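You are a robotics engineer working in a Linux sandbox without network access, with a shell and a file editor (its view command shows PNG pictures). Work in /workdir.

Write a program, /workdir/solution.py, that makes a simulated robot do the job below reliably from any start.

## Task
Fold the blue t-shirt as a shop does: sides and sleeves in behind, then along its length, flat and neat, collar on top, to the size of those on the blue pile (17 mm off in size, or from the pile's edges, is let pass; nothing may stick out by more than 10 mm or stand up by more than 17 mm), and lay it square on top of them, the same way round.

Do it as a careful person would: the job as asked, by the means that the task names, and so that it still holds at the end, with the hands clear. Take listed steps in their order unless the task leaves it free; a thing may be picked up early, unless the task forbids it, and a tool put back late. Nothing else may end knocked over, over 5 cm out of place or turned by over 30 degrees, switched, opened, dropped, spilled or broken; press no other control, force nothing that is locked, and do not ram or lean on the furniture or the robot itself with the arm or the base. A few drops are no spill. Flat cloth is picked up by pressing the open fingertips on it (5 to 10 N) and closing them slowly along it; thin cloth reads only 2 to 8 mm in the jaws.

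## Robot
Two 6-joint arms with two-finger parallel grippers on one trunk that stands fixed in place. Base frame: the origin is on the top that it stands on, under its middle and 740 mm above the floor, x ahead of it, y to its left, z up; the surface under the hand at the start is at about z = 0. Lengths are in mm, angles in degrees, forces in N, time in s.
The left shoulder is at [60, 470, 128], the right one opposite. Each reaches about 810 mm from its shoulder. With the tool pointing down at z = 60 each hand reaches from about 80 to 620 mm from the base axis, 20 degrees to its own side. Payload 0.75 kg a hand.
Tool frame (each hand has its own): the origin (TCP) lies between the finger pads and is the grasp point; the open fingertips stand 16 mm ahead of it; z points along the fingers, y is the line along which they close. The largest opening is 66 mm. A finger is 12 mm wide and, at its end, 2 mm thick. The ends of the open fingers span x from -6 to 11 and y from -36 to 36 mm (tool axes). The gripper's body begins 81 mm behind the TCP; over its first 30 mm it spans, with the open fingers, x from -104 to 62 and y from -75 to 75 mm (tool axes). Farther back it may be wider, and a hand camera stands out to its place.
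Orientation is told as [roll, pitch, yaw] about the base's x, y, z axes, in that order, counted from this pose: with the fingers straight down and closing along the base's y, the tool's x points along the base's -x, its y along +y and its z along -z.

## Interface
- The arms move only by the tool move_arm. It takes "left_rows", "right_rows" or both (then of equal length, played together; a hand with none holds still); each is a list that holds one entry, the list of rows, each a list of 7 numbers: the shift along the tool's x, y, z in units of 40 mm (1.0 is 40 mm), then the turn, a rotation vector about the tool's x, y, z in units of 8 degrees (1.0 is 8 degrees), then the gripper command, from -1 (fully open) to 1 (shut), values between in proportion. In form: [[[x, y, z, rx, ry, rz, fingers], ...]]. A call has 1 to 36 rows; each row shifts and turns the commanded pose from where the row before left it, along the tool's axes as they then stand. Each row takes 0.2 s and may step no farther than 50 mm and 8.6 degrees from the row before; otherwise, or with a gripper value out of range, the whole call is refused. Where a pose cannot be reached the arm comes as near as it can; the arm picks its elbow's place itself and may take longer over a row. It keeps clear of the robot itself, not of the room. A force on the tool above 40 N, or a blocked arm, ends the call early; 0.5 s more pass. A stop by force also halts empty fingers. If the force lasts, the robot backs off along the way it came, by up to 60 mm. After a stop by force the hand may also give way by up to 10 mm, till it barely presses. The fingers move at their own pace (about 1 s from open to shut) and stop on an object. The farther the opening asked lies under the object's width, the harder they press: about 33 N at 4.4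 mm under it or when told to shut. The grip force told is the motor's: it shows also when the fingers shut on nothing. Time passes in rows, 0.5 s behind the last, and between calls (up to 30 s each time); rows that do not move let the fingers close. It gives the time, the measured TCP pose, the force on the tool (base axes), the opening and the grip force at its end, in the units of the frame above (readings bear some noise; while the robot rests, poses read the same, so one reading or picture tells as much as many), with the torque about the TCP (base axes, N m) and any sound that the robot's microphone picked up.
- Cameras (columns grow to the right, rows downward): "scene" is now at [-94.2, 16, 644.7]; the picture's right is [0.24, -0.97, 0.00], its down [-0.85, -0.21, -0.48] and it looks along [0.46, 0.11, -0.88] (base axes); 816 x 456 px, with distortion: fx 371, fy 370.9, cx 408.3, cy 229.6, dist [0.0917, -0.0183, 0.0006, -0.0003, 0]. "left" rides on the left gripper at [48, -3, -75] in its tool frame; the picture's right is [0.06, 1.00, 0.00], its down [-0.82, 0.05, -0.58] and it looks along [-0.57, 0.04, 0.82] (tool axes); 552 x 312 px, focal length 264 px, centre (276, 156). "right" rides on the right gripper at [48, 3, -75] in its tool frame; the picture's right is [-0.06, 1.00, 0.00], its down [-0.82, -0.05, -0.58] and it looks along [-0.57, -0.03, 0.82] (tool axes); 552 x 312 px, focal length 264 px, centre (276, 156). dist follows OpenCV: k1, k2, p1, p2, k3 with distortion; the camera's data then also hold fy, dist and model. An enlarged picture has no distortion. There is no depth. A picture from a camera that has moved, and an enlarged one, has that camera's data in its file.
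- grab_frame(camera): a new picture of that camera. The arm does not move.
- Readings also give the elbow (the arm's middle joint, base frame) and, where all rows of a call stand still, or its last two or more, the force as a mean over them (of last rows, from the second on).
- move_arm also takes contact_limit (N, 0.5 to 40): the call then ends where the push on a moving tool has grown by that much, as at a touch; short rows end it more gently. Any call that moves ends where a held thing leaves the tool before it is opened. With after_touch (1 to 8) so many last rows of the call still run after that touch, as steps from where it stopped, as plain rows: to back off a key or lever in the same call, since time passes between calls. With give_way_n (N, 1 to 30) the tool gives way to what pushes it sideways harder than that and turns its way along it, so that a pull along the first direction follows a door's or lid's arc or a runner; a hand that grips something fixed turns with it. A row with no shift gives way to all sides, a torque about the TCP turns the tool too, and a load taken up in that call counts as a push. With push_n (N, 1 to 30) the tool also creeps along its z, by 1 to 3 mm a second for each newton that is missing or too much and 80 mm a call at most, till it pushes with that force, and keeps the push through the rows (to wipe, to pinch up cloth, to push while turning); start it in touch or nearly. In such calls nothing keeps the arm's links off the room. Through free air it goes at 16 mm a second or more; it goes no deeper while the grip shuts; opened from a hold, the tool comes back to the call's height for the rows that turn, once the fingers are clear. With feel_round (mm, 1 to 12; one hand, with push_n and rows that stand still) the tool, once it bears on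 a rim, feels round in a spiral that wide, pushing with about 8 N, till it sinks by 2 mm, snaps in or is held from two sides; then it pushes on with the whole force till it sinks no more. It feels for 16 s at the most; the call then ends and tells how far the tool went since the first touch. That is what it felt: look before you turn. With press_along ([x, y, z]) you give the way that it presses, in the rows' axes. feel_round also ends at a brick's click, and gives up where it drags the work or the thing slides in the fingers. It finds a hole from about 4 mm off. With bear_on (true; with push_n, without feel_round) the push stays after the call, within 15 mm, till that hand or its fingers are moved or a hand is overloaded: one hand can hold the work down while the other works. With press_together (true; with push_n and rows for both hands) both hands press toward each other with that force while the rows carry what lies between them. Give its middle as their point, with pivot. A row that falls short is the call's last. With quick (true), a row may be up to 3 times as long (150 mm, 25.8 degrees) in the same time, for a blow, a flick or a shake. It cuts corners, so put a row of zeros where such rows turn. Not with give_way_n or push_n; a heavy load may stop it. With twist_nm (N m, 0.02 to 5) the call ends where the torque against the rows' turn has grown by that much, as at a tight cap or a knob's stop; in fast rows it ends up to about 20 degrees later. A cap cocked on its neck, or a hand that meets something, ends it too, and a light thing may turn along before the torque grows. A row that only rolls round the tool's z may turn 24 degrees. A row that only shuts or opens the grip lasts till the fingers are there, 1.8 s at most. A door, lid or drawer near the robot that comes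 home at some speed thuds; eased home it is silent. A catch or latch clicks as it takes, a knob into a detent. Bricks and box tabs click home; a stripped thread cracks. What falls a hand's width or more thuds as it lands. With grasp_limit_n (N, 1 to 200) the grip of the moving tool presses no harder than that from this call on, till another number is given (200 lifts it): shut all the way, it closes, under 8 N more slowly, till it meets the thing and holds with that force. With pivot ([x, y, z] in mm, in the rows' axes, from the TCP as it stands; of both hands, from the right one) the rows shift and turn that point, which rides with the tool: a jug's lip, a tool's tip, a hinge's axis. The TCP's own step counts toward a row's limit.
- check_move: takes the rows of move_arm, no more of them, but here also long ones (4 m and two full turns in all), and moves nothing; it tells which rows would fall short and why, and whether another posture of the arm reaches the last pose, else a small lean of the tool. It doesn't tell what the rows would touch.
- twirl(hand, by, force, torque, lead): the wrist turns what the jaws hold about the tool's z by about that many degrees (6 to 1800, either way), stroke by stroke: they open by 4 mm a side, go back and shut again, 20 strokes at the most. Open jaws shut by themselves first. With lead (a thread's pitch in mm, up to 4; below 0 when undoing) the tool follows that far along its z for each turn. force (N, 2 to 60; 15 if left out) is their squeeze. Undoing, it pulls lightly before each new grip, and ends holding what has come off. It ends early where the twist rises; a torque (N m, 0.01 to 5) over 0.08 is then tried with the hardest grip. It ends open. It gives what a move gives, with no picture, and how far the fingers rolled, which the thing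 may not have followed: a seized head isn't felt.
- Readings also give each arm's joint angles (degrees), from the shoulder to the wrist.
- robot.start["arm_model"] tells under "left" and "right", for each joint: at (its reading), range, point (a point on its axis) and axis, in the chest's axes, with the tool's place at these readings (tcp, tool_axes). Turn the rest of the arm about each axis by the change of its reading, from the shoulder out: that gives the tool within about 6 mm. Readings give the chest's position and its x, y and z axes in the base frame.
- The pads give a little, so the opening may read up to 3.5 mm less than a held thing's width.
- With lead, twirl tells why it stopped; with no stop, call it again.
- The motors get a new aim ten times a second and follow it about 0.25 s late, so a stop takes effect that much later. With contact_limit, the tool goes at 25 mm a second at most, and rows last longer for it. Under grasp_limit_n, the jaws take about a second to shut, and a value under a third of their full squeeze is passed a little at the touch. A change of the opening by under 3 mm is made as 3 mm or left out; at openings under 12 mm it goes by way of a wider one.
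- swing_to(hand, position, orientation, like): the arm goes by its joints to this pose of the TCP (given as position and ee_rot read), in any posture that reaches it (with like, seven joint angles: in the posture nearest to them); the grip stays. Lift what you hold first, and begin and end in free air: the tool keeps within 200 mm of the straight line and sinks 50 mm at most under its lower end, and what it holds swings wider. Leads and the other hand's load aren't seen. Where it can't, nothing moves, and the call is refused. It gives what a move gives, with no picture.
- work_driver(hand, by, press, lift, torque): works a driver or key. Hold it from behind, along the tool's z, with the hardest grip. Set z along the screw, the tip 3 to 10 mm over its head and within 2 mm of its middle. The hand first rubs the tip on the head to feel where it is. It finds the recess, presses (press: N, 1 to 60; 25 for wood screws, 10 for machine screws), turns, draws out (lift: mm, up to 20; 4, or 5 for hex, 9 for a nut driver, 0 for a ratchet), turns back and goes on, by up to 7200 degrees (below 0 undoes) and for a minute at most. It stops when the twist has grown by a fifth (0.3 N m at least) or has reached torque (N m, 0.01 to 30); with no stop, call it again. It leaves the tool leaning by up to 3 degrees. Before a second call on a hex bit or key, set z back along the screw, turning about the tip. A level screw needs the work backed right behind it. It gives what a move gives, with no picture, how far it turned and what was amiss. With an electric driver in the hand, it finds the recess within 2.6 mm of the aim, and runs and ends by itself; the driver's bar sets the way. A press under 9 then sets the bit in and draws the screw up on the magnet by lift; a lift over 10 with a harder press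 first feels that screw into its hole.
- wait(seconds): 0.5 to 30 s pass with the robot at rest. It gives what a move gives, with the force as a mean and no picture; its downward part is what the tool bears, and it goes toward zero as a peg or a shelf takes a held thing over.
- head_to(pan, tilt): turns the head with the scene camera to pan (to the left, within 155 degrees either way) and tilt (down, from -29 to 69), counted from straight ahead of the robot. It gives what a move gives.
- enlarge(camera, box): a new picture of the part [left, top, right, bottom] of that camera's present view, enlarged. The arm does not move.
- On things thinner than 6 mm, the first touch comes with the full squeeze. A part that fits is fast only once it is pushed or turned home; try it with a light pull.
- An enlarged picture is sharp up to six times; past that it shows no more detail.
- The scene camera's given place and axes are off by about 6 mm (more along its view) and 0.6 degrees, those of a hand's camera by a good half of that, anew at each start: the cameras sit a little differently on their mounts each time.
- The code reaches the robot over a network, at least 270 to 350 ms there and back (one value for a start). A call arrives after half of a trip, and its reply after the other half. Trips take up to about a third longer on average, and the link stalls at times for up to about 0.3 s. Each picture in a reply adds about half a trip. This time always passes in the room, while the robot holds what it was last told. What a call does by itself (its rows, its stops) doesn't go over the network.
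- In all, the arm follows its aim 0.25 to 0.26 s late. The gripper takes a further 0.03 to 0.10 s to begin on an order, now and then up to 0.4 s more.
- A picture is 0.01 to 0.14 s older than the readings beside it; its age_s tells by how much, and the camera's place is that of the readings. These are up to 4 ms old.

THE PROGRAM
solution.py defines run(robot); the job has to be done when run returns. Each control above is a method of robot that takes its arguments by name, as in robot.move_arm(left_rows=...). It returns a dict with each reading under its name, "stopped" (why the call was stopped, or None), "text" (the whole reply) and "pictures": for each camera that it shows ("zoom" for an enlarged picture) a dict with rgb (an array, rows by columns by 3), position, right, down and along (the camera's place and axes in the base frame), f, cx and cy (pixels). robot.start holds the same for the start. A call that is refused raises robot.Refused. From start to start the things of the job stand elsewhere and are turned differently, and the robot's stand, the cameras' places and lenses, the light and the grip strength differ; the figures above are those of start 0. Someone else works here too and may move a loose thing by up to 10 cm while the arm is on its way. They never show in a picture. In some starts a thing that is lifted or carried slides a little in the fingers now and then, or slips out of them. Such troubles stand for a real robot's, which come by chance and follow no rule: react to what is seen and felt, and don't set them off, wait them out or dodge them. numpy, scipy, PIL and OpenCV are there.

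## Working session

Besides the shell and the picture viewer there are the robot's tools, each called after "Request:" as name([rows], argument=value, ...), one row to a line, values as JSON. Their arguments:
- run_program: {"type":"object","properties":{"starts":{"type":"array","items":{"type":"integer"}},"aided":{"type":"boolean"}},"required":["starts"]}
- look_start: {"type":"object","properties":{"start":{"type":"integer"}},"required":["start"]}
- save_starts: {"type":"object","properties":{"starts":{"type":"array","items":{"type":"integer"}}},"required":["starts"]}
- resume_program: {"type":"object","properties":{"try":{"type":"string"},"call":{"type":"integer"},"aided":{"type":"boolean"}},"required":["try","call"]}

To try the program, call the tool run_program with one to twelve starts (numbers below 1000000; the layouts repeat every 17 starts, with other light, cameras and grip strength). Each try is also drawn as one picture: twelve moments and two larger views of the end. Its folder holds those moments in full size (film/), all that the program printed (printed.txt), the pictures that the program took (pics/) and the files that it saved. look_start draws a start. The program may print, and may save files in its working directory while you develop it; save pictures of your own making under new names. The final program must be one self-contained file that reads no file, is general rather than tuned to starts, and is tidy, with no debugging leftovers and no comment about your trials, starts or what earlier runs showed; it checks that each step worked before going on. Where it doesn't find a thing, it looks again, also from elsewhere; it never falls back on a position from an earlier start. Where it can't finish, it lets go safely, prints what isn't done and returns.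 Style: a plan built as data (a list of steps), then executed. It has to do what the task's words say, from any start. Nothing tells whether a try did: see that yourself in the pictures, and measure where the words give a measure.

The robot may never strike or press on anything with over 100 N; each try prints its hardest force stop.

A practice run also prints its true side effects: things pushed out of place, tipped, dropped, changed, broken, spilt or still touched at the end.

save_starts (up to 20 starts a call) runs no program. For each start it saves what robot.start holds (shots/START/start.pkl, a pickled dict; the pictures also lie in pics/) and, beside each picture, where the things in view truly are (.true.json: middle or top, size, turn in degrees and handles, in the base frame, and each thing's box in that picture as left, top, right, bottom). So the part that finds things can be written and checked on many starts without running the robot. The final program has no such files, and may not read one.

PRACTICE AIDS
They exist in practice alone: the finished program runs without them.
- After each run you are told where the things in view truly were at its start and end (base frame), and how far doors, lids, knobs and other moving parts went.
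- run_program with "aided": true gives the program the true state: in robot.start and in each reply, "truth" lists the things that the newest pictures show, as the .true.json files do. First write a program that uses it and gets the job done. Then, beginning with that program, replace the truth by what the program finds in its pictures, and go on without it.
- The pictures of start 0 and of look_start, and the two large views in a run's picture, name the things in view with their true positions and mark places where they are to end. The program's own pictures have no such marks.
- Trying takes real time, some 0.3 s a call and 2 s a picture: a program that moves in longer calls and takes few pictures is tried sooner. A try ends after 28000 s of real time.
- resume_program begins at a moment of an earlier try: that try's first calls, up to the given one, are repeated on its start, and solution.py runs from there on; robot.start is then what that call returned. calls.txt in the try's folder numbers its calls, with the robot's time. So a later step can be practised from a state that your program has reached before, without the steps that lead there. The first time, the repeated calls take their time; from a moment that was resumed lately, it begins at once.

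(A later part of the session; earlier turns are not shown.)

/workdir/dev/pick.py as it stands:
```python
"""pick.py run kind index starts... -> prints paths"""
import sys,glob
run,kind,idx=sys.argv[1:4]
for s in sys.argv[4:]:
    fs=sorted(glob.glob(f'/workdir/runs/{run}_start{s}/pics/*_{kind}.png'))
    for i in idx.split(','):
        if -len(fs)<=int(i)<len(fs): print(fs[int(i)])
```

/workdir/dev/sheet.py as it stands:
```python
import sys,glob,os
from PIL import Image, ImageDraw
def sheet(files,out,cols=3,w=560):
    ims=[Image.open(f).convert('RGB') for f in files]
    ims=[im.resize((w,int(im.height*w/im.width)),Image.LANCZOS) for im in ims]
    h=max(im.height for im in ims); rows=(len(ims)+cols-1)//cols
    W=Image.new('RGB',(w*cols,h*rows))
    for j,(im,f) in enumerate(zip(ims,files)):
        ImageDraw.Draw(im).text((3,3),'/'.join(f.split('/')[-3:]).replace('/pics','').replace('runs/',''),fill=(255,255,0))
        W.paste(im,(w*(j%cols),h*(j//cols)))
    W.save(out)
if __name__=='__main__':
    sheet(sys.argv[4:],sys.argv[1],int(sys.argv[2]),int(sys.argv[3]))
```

View /tmp/a.png

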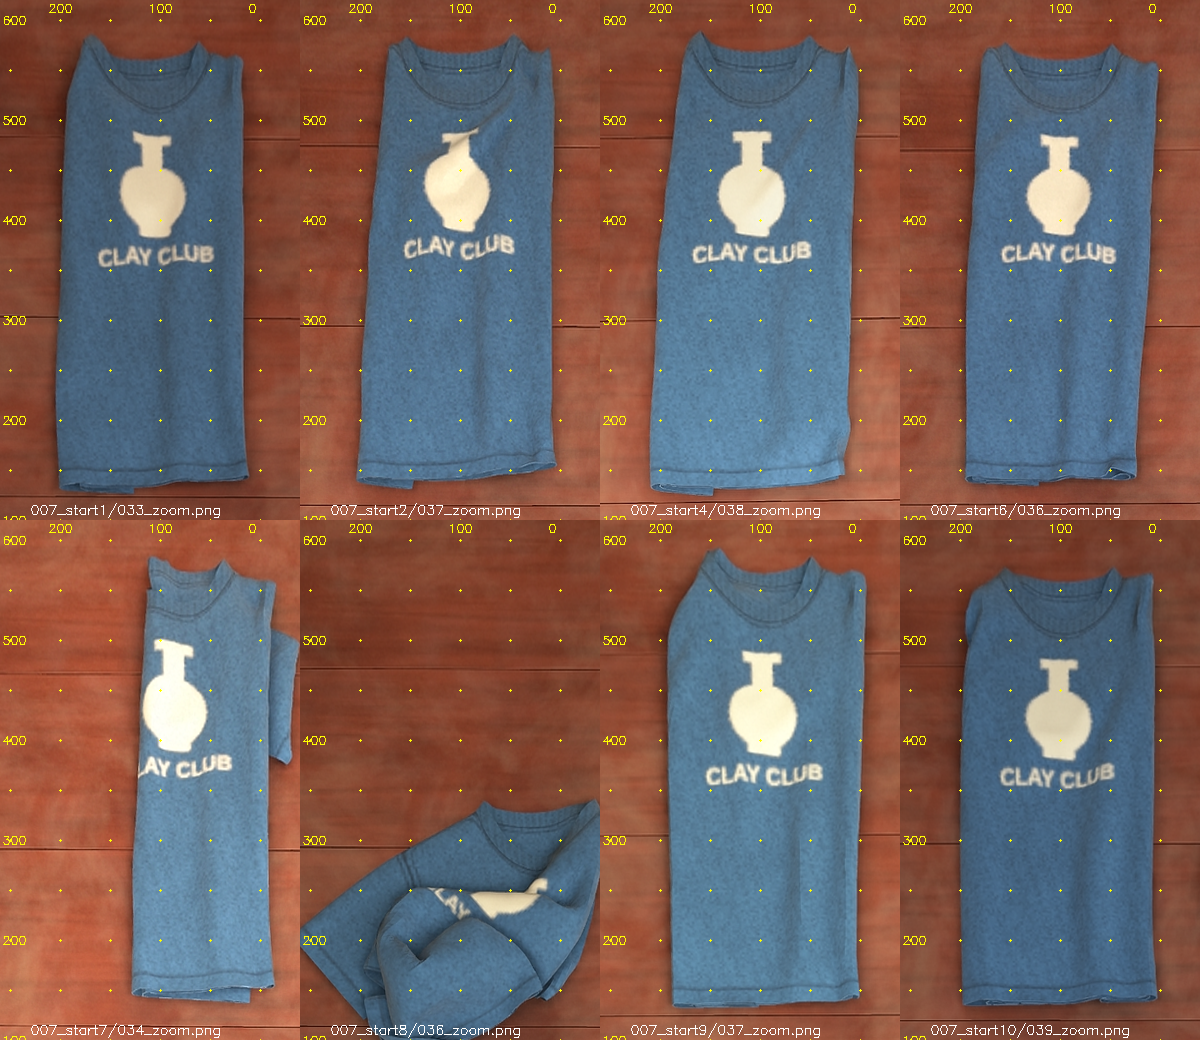

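View /tmp/b.png

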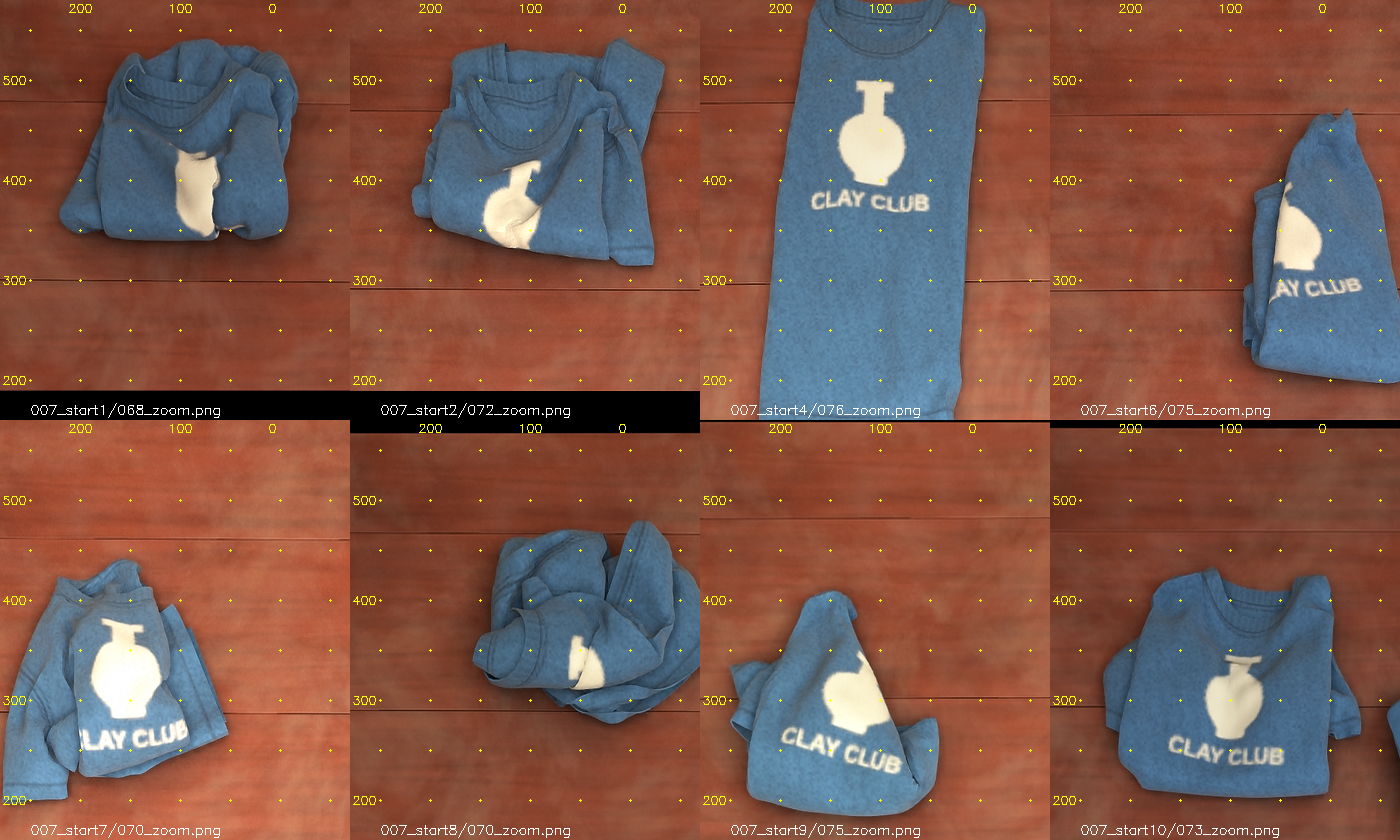

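```bash
cd /workdir && python3 dev/sheet.py /tmp/a.png 4 400 $(for s in 8 7 10; do python3 dev/pick.py 007 left 3,4 $s; python3 dev/pick.py 007 right 3,4 $s; done); python3 dev/sheet.py /tmp/b.png 4 400 $(for s in 1 2 4 6 9 10; do python3 dev/pick.py 007 left 7,8 $s; python3 dev/pick.py 007 right 7,8 $s; done); for s in 8 7; do sed -n '/^hover/,/^open/p' runs/007_start$s/log.txt | head -42 | cut -c1-150 | grep -v "^hover\|^press" ; done
```

```text
   l aim=[475.0, 40.8, 32.0] lag=[1.5, 1.8, 0.3] F=[-1.2, 1.0, 2.7] w=36.0 gf=0.1 r=[0.9, -9.3, 0.5] q=[48, 53, 0, 39, -8, 82, 50]
   r aim=[87.0, 40.8, 32.0] lag=[3.2, 0.9, 6.6] F=[0.6, 2.6, 3.9] w=36.0 gf=0.1 r=[-0.9, -29.3, -179.1] q=[75, 41, 0, 66, 29, 82, -112]
   seen left [-6.5, -1.7, -1.1, -2.3, 1.3, 3.3] err [0.0, 0.0, 0.0]
   seen right [-3.5, 5.4, -0.4, -1.1, 0.3, -1.7] err [0.0, 0.0, 0.0]
   l aim=[475.0, 40.8, 18.0] lag=[1.3, -0.2, 0.2] F=[1.1, -2.8, 4.3] w=36.0 gf=0.1 r=[-0.1, -9.3, 0.3] q=[48, 54, 0, 40, -7, 79, 49]
   r aim=[87.0, 40.8, 18.0] lag=[-3.2, -1.2, -1.2] F=[1.2, 2.5, 4.2] w=36.0 gf=0.1 r=[0.3, -29.9, -179.5] q=[75, 42, 0, 70, 29, 79, -114]
   seen left [-0.7, -0.7, -0.4, -2.4, 0.9, 3.5] err [-6.5, -1.7, 0.0]
   seen right [-0.3, -0.4, -0.3, -1.5, -0.5, -1.1] err [-3.5, 5.4, 0.0]
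   l aim=[475.0, 40.8, -1.0] lag=[-0.2, -1.3, 2.1] F=[2.5, -3.7, 5.2] w=36.1 gf=0.2 r=[-0.5, -9.0, 0.2] q=[48, 55, 0, 43, -6, 76, 49]
   r aim=[87.0, 40.8, -1.0] lag=[-2.5, 2.0, 7.4] F=[-3.0, -9.5, 11.8] w=35.9 gf=0.1 r=[-0.7, -30.5, -179.1] q=[75, 43, 0, 70, 30, 78, -115]
   l aim=[475.0, 40.8, -5.9] lag=[0.8, -2.4, 6.5] F=[-6.3, 8.6, 7.1] w=36.1 gf=0.5 r=[-0.8, -9.3, 0.4] q=[48, 55, 0, 43, -6, 76, 49]
   r aim=[87.0, 40.8, -1.0] lag=[-2.4, 2.2, 7.3] F=[-2.2, -8.4, 11.8] w=35.9 gf=0.0 r=[-0.7, -30.6, -179.2] q=[75, 43, 0, 70, 30, 78, -115]
   l aim=[475.0, 40.8, -9.2] lag=[0.8, -2.4, 9.8] F=[-8.1, 9.8, 10.2] w=36.0 gf=0.0 r=[-0.8, -9.3, 0.5] q=[48, 55, 0, 43, -6, 76, 49]
   r aim=[87.0, 40.8, -1.0] lag=[-2.4, 2.3, 7.3] F=[-1.8, -8.2, 12.2] w=35.9 gf=0.0 r=[-0.8, -30.6, -179.2] q=[75, 43, 0, 70, 30, 78, -115]
   at contact left [0.3, 2.9, 0.1, -3.3, 1.2, 4.3] off [0.8, -2.4, -1.1] err [-7.2, -2.5, 0.4]
   at contact right [-8.4, -10.8, 0.9, -1.8, -0.2, -0.1] off [-2.4, 2.3, -1.1] err [-3.8, 5.0, -5.4]
close n=4 t=29.6 real=137
   l aim=[475.0, 40.8, -9.5] lag=[3.3, -0.2, 8.2] F=[0.6, -0.2, 9.4] w=0.0 gf=14.0 r=[-0.8, -9.3, 0.7] q=[47, 55, 0, 43, -7, 75, 49]
   r aim=[87.0, 40.8, -7.0] lag=[-1.4, 3.6, 8.0] F=[-0.8, -4.9, 10.6] w=5.9 gf=3.7 r=[-1.0, -30.6, -179.2] q=[75, 43, 0, 69, 30, 78, -115]
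held {'left': [404.8, -97.4], 'right': [13.6, -89.7]}
raise n=3 t=32.5 real=167
   l aim=[474.8, 65.8, 40.5] lag=[-1.6, -1.5, -16.5] F=[14.4, -14.6, -3.4] w=0.0 gf=13.2 r=[0.8, -8.0, 0.2] q=[46, 49, 0, 48, -6, 77, 48]
   r aim=[86.8, 65.8, 43.0] lag=[3.7, -2.1, -4.5] F=[-4.1, -17.0, -0.5] w=3.3 gf=21.4 r=[0.6, -30.3, 179.9] q=[75, 46, 0, 57, 29, 87, -109]
hang n=15 t=36.3 real=202
   l aim=[540.8, 30.0, 370.0] lag=[1.2, -0.9, -12.2] F=[11.2, -10.5, 9.0] w=0.0 gf=13.5 r=[-43.1, -42.2, 14.4] q=[43, 29, 0, 39, -3, 55, 40]
   r aim=[153.6, 30.0, 370.0] lag=[5.3, 2.7, -11.6] F=[-3.7, -6.3, -8.4] w=3.1 gf=22.0 r=[-30.3, -33.5, -179.8] q=[62, 24, 0, 38, 42, 98, -95]
lay1 n=9 t=39.1 real=230
   l aim=[540.8, 200.0, 180.0] lag=[-1.1, 1.5, -3.9] F=[-15.5, 8.8, -6.2] w=0.0 gf=13.2 r=[-0.4, -8.3, 0.0] q=[30, 39, 0, 39, -4, 95, 30]
   r aim=[153.6, 200.0, 180.0] lag=[3.0, -1.0, -3.7] F=[-2.1, -8.1, -0.1] w=3.1 gf=22.0 r=[-40.3, -28.5, 179.2] q=[71, 45, 0, 40, 37, 64, -104]
lay2 n=11 t=42.2 real=267
   l aim=[540.8, 18.0, 8.0] lag=[-2.6, 1.7, -0.7] F=[-4.4, 4.5, 1.7] w=0.0 gf=13.3 r=[-9.8, -19.7, 0.9] q=[45, 58, 0, 38, -8, 64, 46]
   r aim=[153.6, 18.0, 8.0] lag=[-0.9, 7.2, 3.6] F=[0.5, 2.5, 6.7] w=3.1 gf=22.1 r=[-1.6, -30.3, -179.2] q=[67, 42, 0, 68, 28, 82, -121]
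open n=1 t=44.1 real=288
   l aim=[320.0, 12.1, 38.0] lag=[6.6, 2.8, 3.4] F=[2.6, 0.6, 4.2] w=38.0 gf=0.0 r=[0.5, -26.9, -141.8] q=[48, 40, 0, 67, 28, 76, -101]
   r aim=[261.3, -22.1, 38.0] lag=[-0.0, -1.9, 0.3] F=[0.2, 1.0, 3.6] w=38.0 gf=0.2 r=[0.7, -26.7, 37.4] q=[71, 18, 0, 104, -23, 37, 50]
   seen left [-8.3, -21.9, -1.2, 5.4, -10.2, 1.6] err [-7.2, -2.5, 0.4]
   l aim=[474.2, 147.3, 32.0] lag=[1.9, 1.2, 2.8] F=[1.4, -0.2, 4.0] w=35.8 gf=0.1 r=[0.2, -0.1, 13.8] q=[38, 39, 0, 65, 0, 76, 52]
   r aim=[96.6, 57.8, 32.0] lag=[3.6, -1.8, -2.7] F=[0.2, 1.2, 3.3] w=35.8 gf=0.2 r=[1.0, -29.4, -166.9] q=[76, 53, 0, 46, 25, 96, -118]
   seen left [-2.4, -2.9, -1.2, 0.7, 0.7, -2.3] err [0.0, 0.0, 0.0]
   seen right [4.8, 3.4, -3.8, -0.8, -2.6, -1.5] err [0.0, 0.0, 0.0]
   l aim=[474.2, 147.3, 18.0] lag=[-0.8, -1.8, 0.4] F=[1.3, -0.3, 3.5] w=35.8 gf=0.1 r=[0.2, -0.1, 13.8] q=[38, 40, 0, 67, 0, 74, 52]
   r aim=[96.6, 57.8, 18.0] lag=[6.2, 0.6, 0.1] F=[4.8, 11.1, 9.1] w=35.5 gf=0.0 r=[-0.1, -29.8, -166.2] q=[76, 52, 0, 49, 26, 93, -120]
   seen left [-0.5, -0.8, -0.6, 1.3, 0.7, -2.1] err [-2.4, -2.9, 0.0]
   seen right [4.3, 2.0, -2.6, -0.8, -2.1, -1.8] err [4.8, 3.4, 0.0]
   l aim=[474.2, 147.3, -1.0] lag=[0.7, -1.9, 4.0] F=[1.5, -1.6, 11.6] w=35.8 gf=0.1 r=[-0.3, -0.3, 13.4] q=[38, 41, 0, 68, 0, 71, 51]
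   r aim=[96.6, 57.8, -1.0] lag=[8.8, 4.1, 18.4] F=[5.3, 5.7, 19.1] w=35.5 gf=0.1 r=[-1.8, -29.5, -166.2] q=[76, 51, 0, 52, 27, 91, -121]
   !! right hand out of reach, approached as far as the arm can: row 3 (row 3: the arm would meet the robot's body; short by 4.0 mm and 0.0 degrees)
   at contact left [-0.1, -3.0, -0.1, 1.1, -0.0, -1.5] off [0.7, -1.9, -1.1] err [-2.9, -3.7, -2.1]
   at contact right [-15.2, -18.0, 1.6, -0.5, -2.1, -1.7] off [8.8, 4.1, -1.1] err [9.0, 5.4, -16.5]
close n=4 t=28.4 real=130
   l aim=[474.2, 147.3, -3.7] lag=[0.6, -4.2, 4.5] F=[3.2, -3.0, 11.0] w=5.1 gf=4.5 r=[-1.0, -0.6, 13.3] q=[38, 41, 0, 68, 0, 70, 51]
   r aim=[96.6, 57.8, -18.1] lag=[4.7, 6.2, 19.0] F=[2.4, 1.3, 17.0] w=6.4 gf=5.5 r=[-2.4, -29.6, -165.8] q=[76, 51, 0, 52, 27, 90, -121]
held {'left': [404.3, -97.0], 'right': [25.5, -90.1]}
raise n=3 t=30.6 real=154
   l aim=[468.2, 171.6, 46.3] lag=[1.9, -19.7, -45.0] F=[10.2, -9.3, -1.2] w=4.8 gf=3.2 r=[0.1, 0.3, 13.3] q=[37, 40, 0, 70, 0, 70, 50]
   r aim=[90.7, 82.1, 31.9] lag=[10.6, -18.1, -31.0] F=[2.6, 1.7, 15.7] w=6.1 gf=5.2 r=[-2.4, -29.6, -165.8] q=[76, 51, 0, 52, 27, 90, -121]
   !! right hand out of reach, approached as far as the arm can: row 1 (row 1: the arm would meet the robot's body; short by 17.0 mm and 1.0 degrees)
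hang n=17 t=35.0 real=201
   l aim=[540.3, 30.0, 370.0] lag=[2.4, -17.7, -46.8] F=[7.4, -6.5, 5.8] w=2.9 gf=32.6 r=[-48.3, -35.1, 15.7] q=[42, 28, 0, 46, 6, 49, 39]
   r aim=[165.5, 30.0, 370.0] lag=[-7.0, 7.2, -52.5] F=[7.5, 14.3, 6.2] w=3.2 gf=32.6 r=[-28.2, -30.8, -179.6] q=[65, 21, 0, 47, 38, 94, -99]
lay1 n=9 t=37.7 real=230
   l aim=[540.3, 200.0, 180.0] lag=[1.7, -18.2, -37.0] F=[-14.6, 7.4, -3.9] w=2.9 gf=33.1 r=[-5.3, -4.8, 0.2] q=[30, 40, 0, 42, 2, 91, 30]
   r aim=[165.5, 200.0, 180.0] lag=[-5.4, -12.5, -51.6] F=[1.3, 0.7, 3.7] w=2.9 gf=33.0 r=[-36.2, -22.5, 178.7] q=[74, 42, 0, 49, 31, 60, -107]
lay2 n=11 t=40.8 real=262
   l aim=[540.3, 18.0, 8.0] lag=[16.9, -13.0, -1.6] F=[-11.4, 11.8, 20.5] w=2.9 gf=32.8 r=[-17.1, -17.2, 2.9] q=[43, 62, 0, 30, 0, 64, 43]
   r aim=[165.5, 18.0, 8.0] lag=[3.3, 0.8, -7.8] F=[3.6, 15.4, 27.1] w=2.9 gf=32.9 r=[-1.9, -26.6, -176.7] q=[68, 41, 0, 70, 25, 80, -122]
open n=1 t=42.1 real=279
   l aim=[558.9, 97.2, 38.0] lag=[6.8, -14.2, -29.0] F=[6.4, -3.4, 10.5] w=38.1 gf=0.7 r=[0.4, -27.4, -93.9] q=[29, 59, 0, 36, 26, 74, -70]
   r aim=[539.0, 0.9, 38.0] lag=[0.6, 1.0, -19.7] F=[0.6, -0.7, 2.9] w=38.1 gf=0.0 r=[-3.3, -35.2, 90.9] q=[37, 54, 0, 45, 30, 60, -64]
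   seen left None err [-2.9, -3.7, -2.1]
   seen right [-24.1, -5.6, 5.2, 2.9, -1.4, 1.3] err [9.0, 5.4, -16.5]
   l aim=[558.9, 97.2, 24.0] lag=[-4.7, -4.7, -15.0] F=[17.9, -9.8, 2.6] w=37.8 gf=0.1 r=[-1.0, -26.8, -94.0] q=[29, 56, 0, 42, 26, 73, -72]
   r aim=[539.0, 0.9, 24.0] lag=[2.3, -2.1, -4.9] F=[-15.6, -11.1, -0.2] w=38.1 gf=0.0 r=[-0.2, -38.8, 85.9] q=[34, 60, 0, 33, 33, 64, -60]
```

View /tmp/a.png

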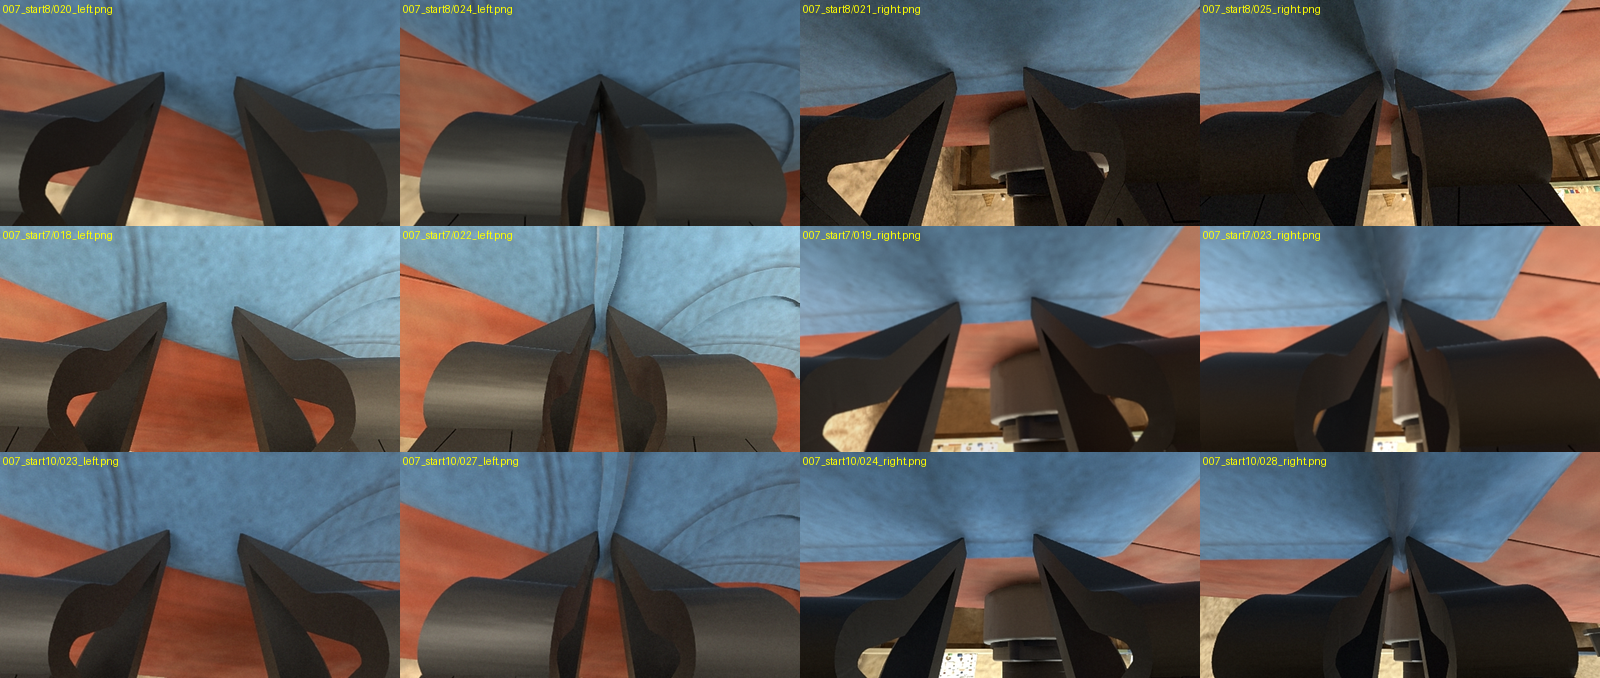

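View /tmp/b.png

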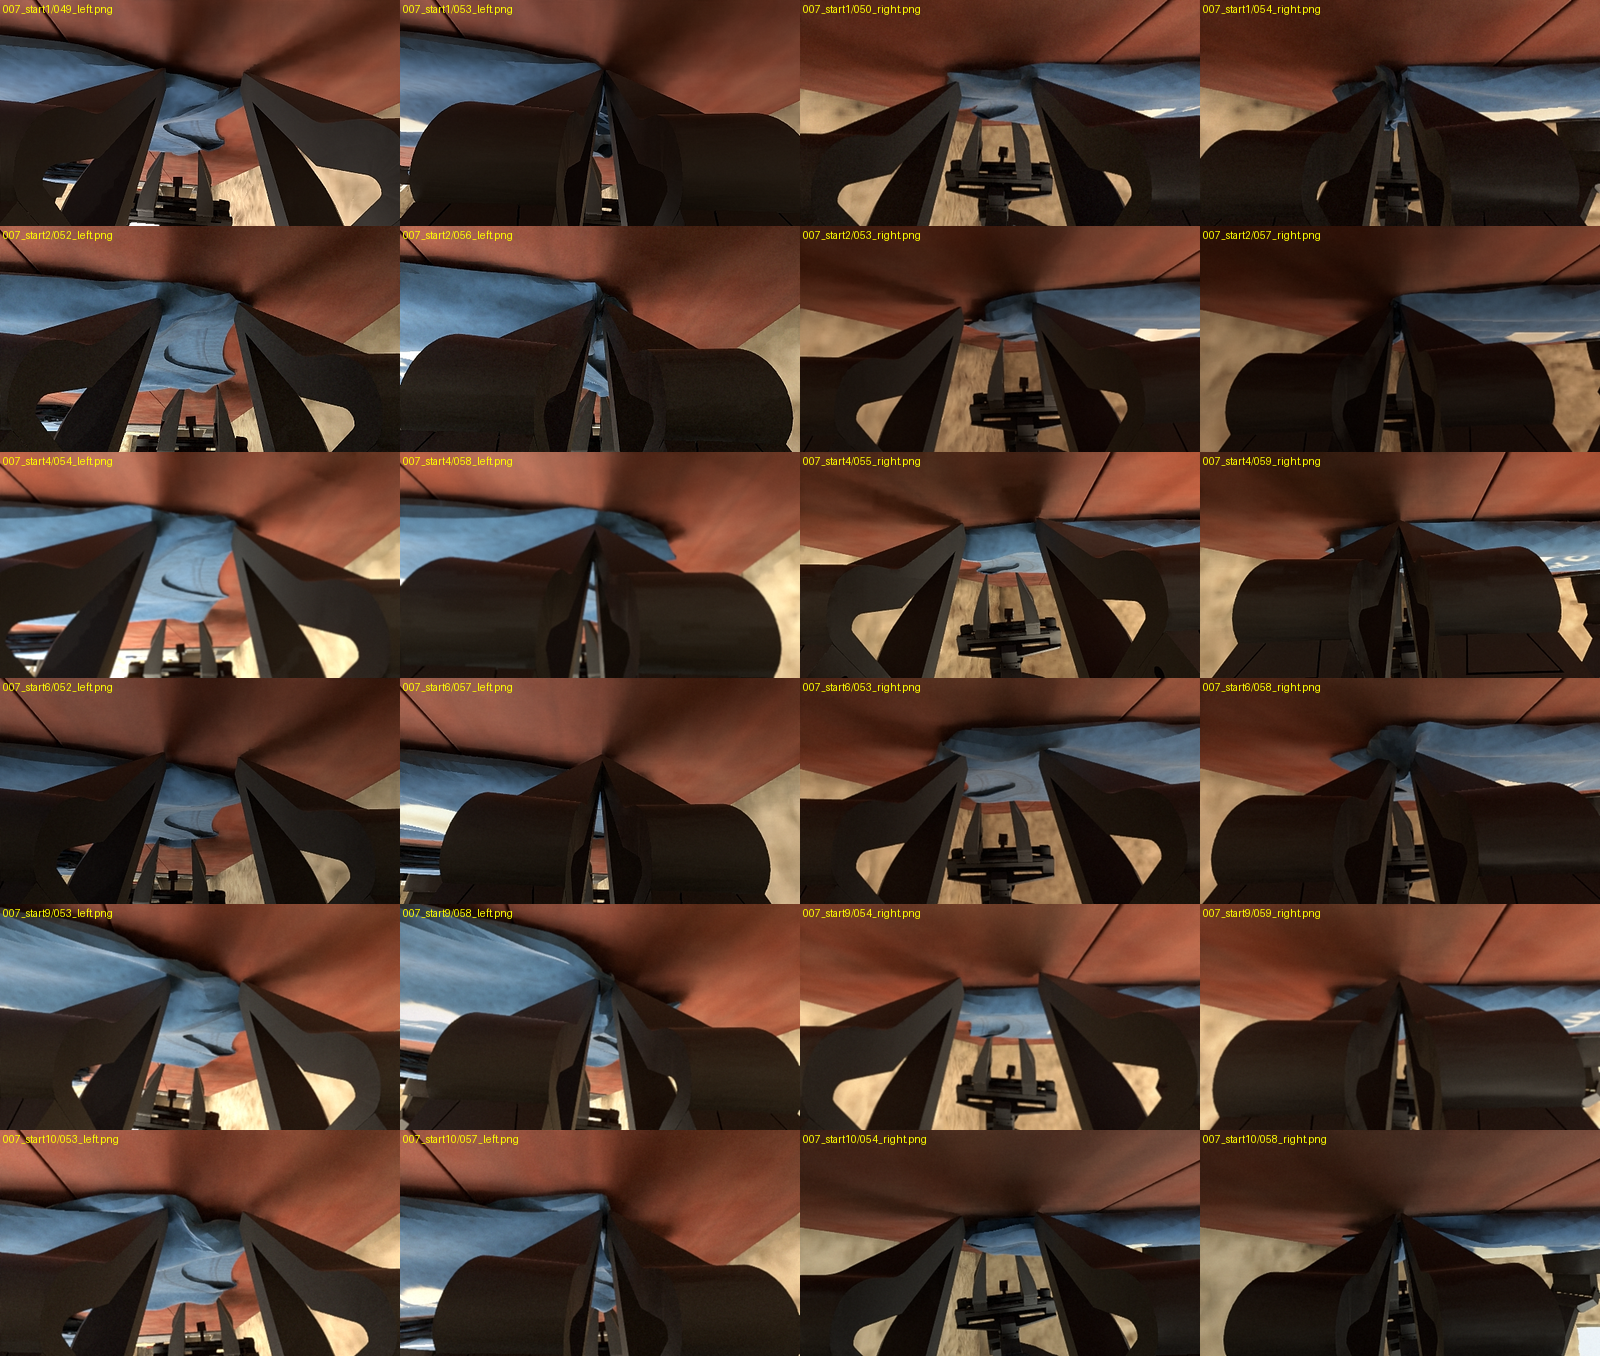

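```bash
cd /workdir && python3 dev/sheet.py /tmp/a.png 3 530 $(python3 dev/pick.py 007 scene 2,3,4 10) $(python3 dev/pick.py 007 zoom 3 10) $(python3 dev/pick.py 007 scene 2,3 2); sed -n '/^lift/,/^open/p' runs/007_start10/log.txt | head -16 | cut -c1-120
```

```text
lift n=8 t=73.7 real=472
   l aim=[591.4, 170.2, 270.0] lag=[5.0, 0.7, -20.6] F=[4.9, -2.0, -1.1] w=2.2 gf=30.8 r=[13.1, -39.5, -90.8] q=[19, 45,
   r aim=[598.6, 23.3, 270.0] lag=[1.8, 0.2, -29.9] F=[3.6, 2.6, -3.5] w=2.2 gf=31.5 r=[-41.1, -50.8, 100.0] q=[38, 39, 
peel n=15 t=78.1 real=510
   l aim=[143.9, 170.2, 270.0] lag=[1.8, -5.4, -7.4] F=[3.9, -6.9, 2.9] w=2.2 gf=31.1 r=[0.6, -27.1, -90.0] q=[66, -24, 
   r aim=[151.1, 23.3, 270.0] lag=[3.3, 0.5, -16.0] F=[-0.2, -0.9, -4.3] w=2.2 gf=30.8 r=[1.8, -26.1, 89.8] q=[76, 8, 0,
down n=5 t=80.4 real=529
   l aim=[226.4, 170.2, 176.1] lag=[0.9, -1.3, 0.5] F=[0.6, 0.2, 3.7] w=2.2 gf=31.2 r=[0.9, -27.2, -90.3] q=[50, -16, 0,
   r aim=[233.6, 23.3, 176.1] lag=[0.8, -0.0, -0.2] F=[1.0, 0.9, 3.3] w=2.2 gf=30.8 r=[-0.6, -26.9, 89.9] q=[66, 12, 0, 
over n=9 t=83.5 real=556
   l aim=[392.4, 170.2, 38.0] lag=[-2.1, 0.0, -3.5] F=[-5.8, 4.3, 3.2] w=2.2 gf=31.4 r=[27.7, -24.2, -102.4] q=[39, 9, 0
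   r aim=[399.6, 23.3, 38.0] lag=[-2.0, -4.3, -5.8] F=[-5.7, -8.1, 1.3] w=2.2 gf=31.4 r=[-27.1, -23.6, 101.6] q=[56, 29,
set n=2 t=85.4 real=574
   l aim=[394.4, 170.2, 16.0] lag=[1.9, -5.1, 0.9] F=[0.2, 0.1, 3.0] w=2.2 gf=31.3 r=[28.4, -24.8, -102.6] q=[38, 12, 0,
   r aim=[401.6, 23.3, 16.0] lag=[-0.7, 1.3, -1.6] F=[-1.0, 0.8, 3.7] w=2.2 gf=30.8 r=[-27.8, -24.3, 102.1] q=[56, 32, 0
open n=1 t=86.8 real=587
```

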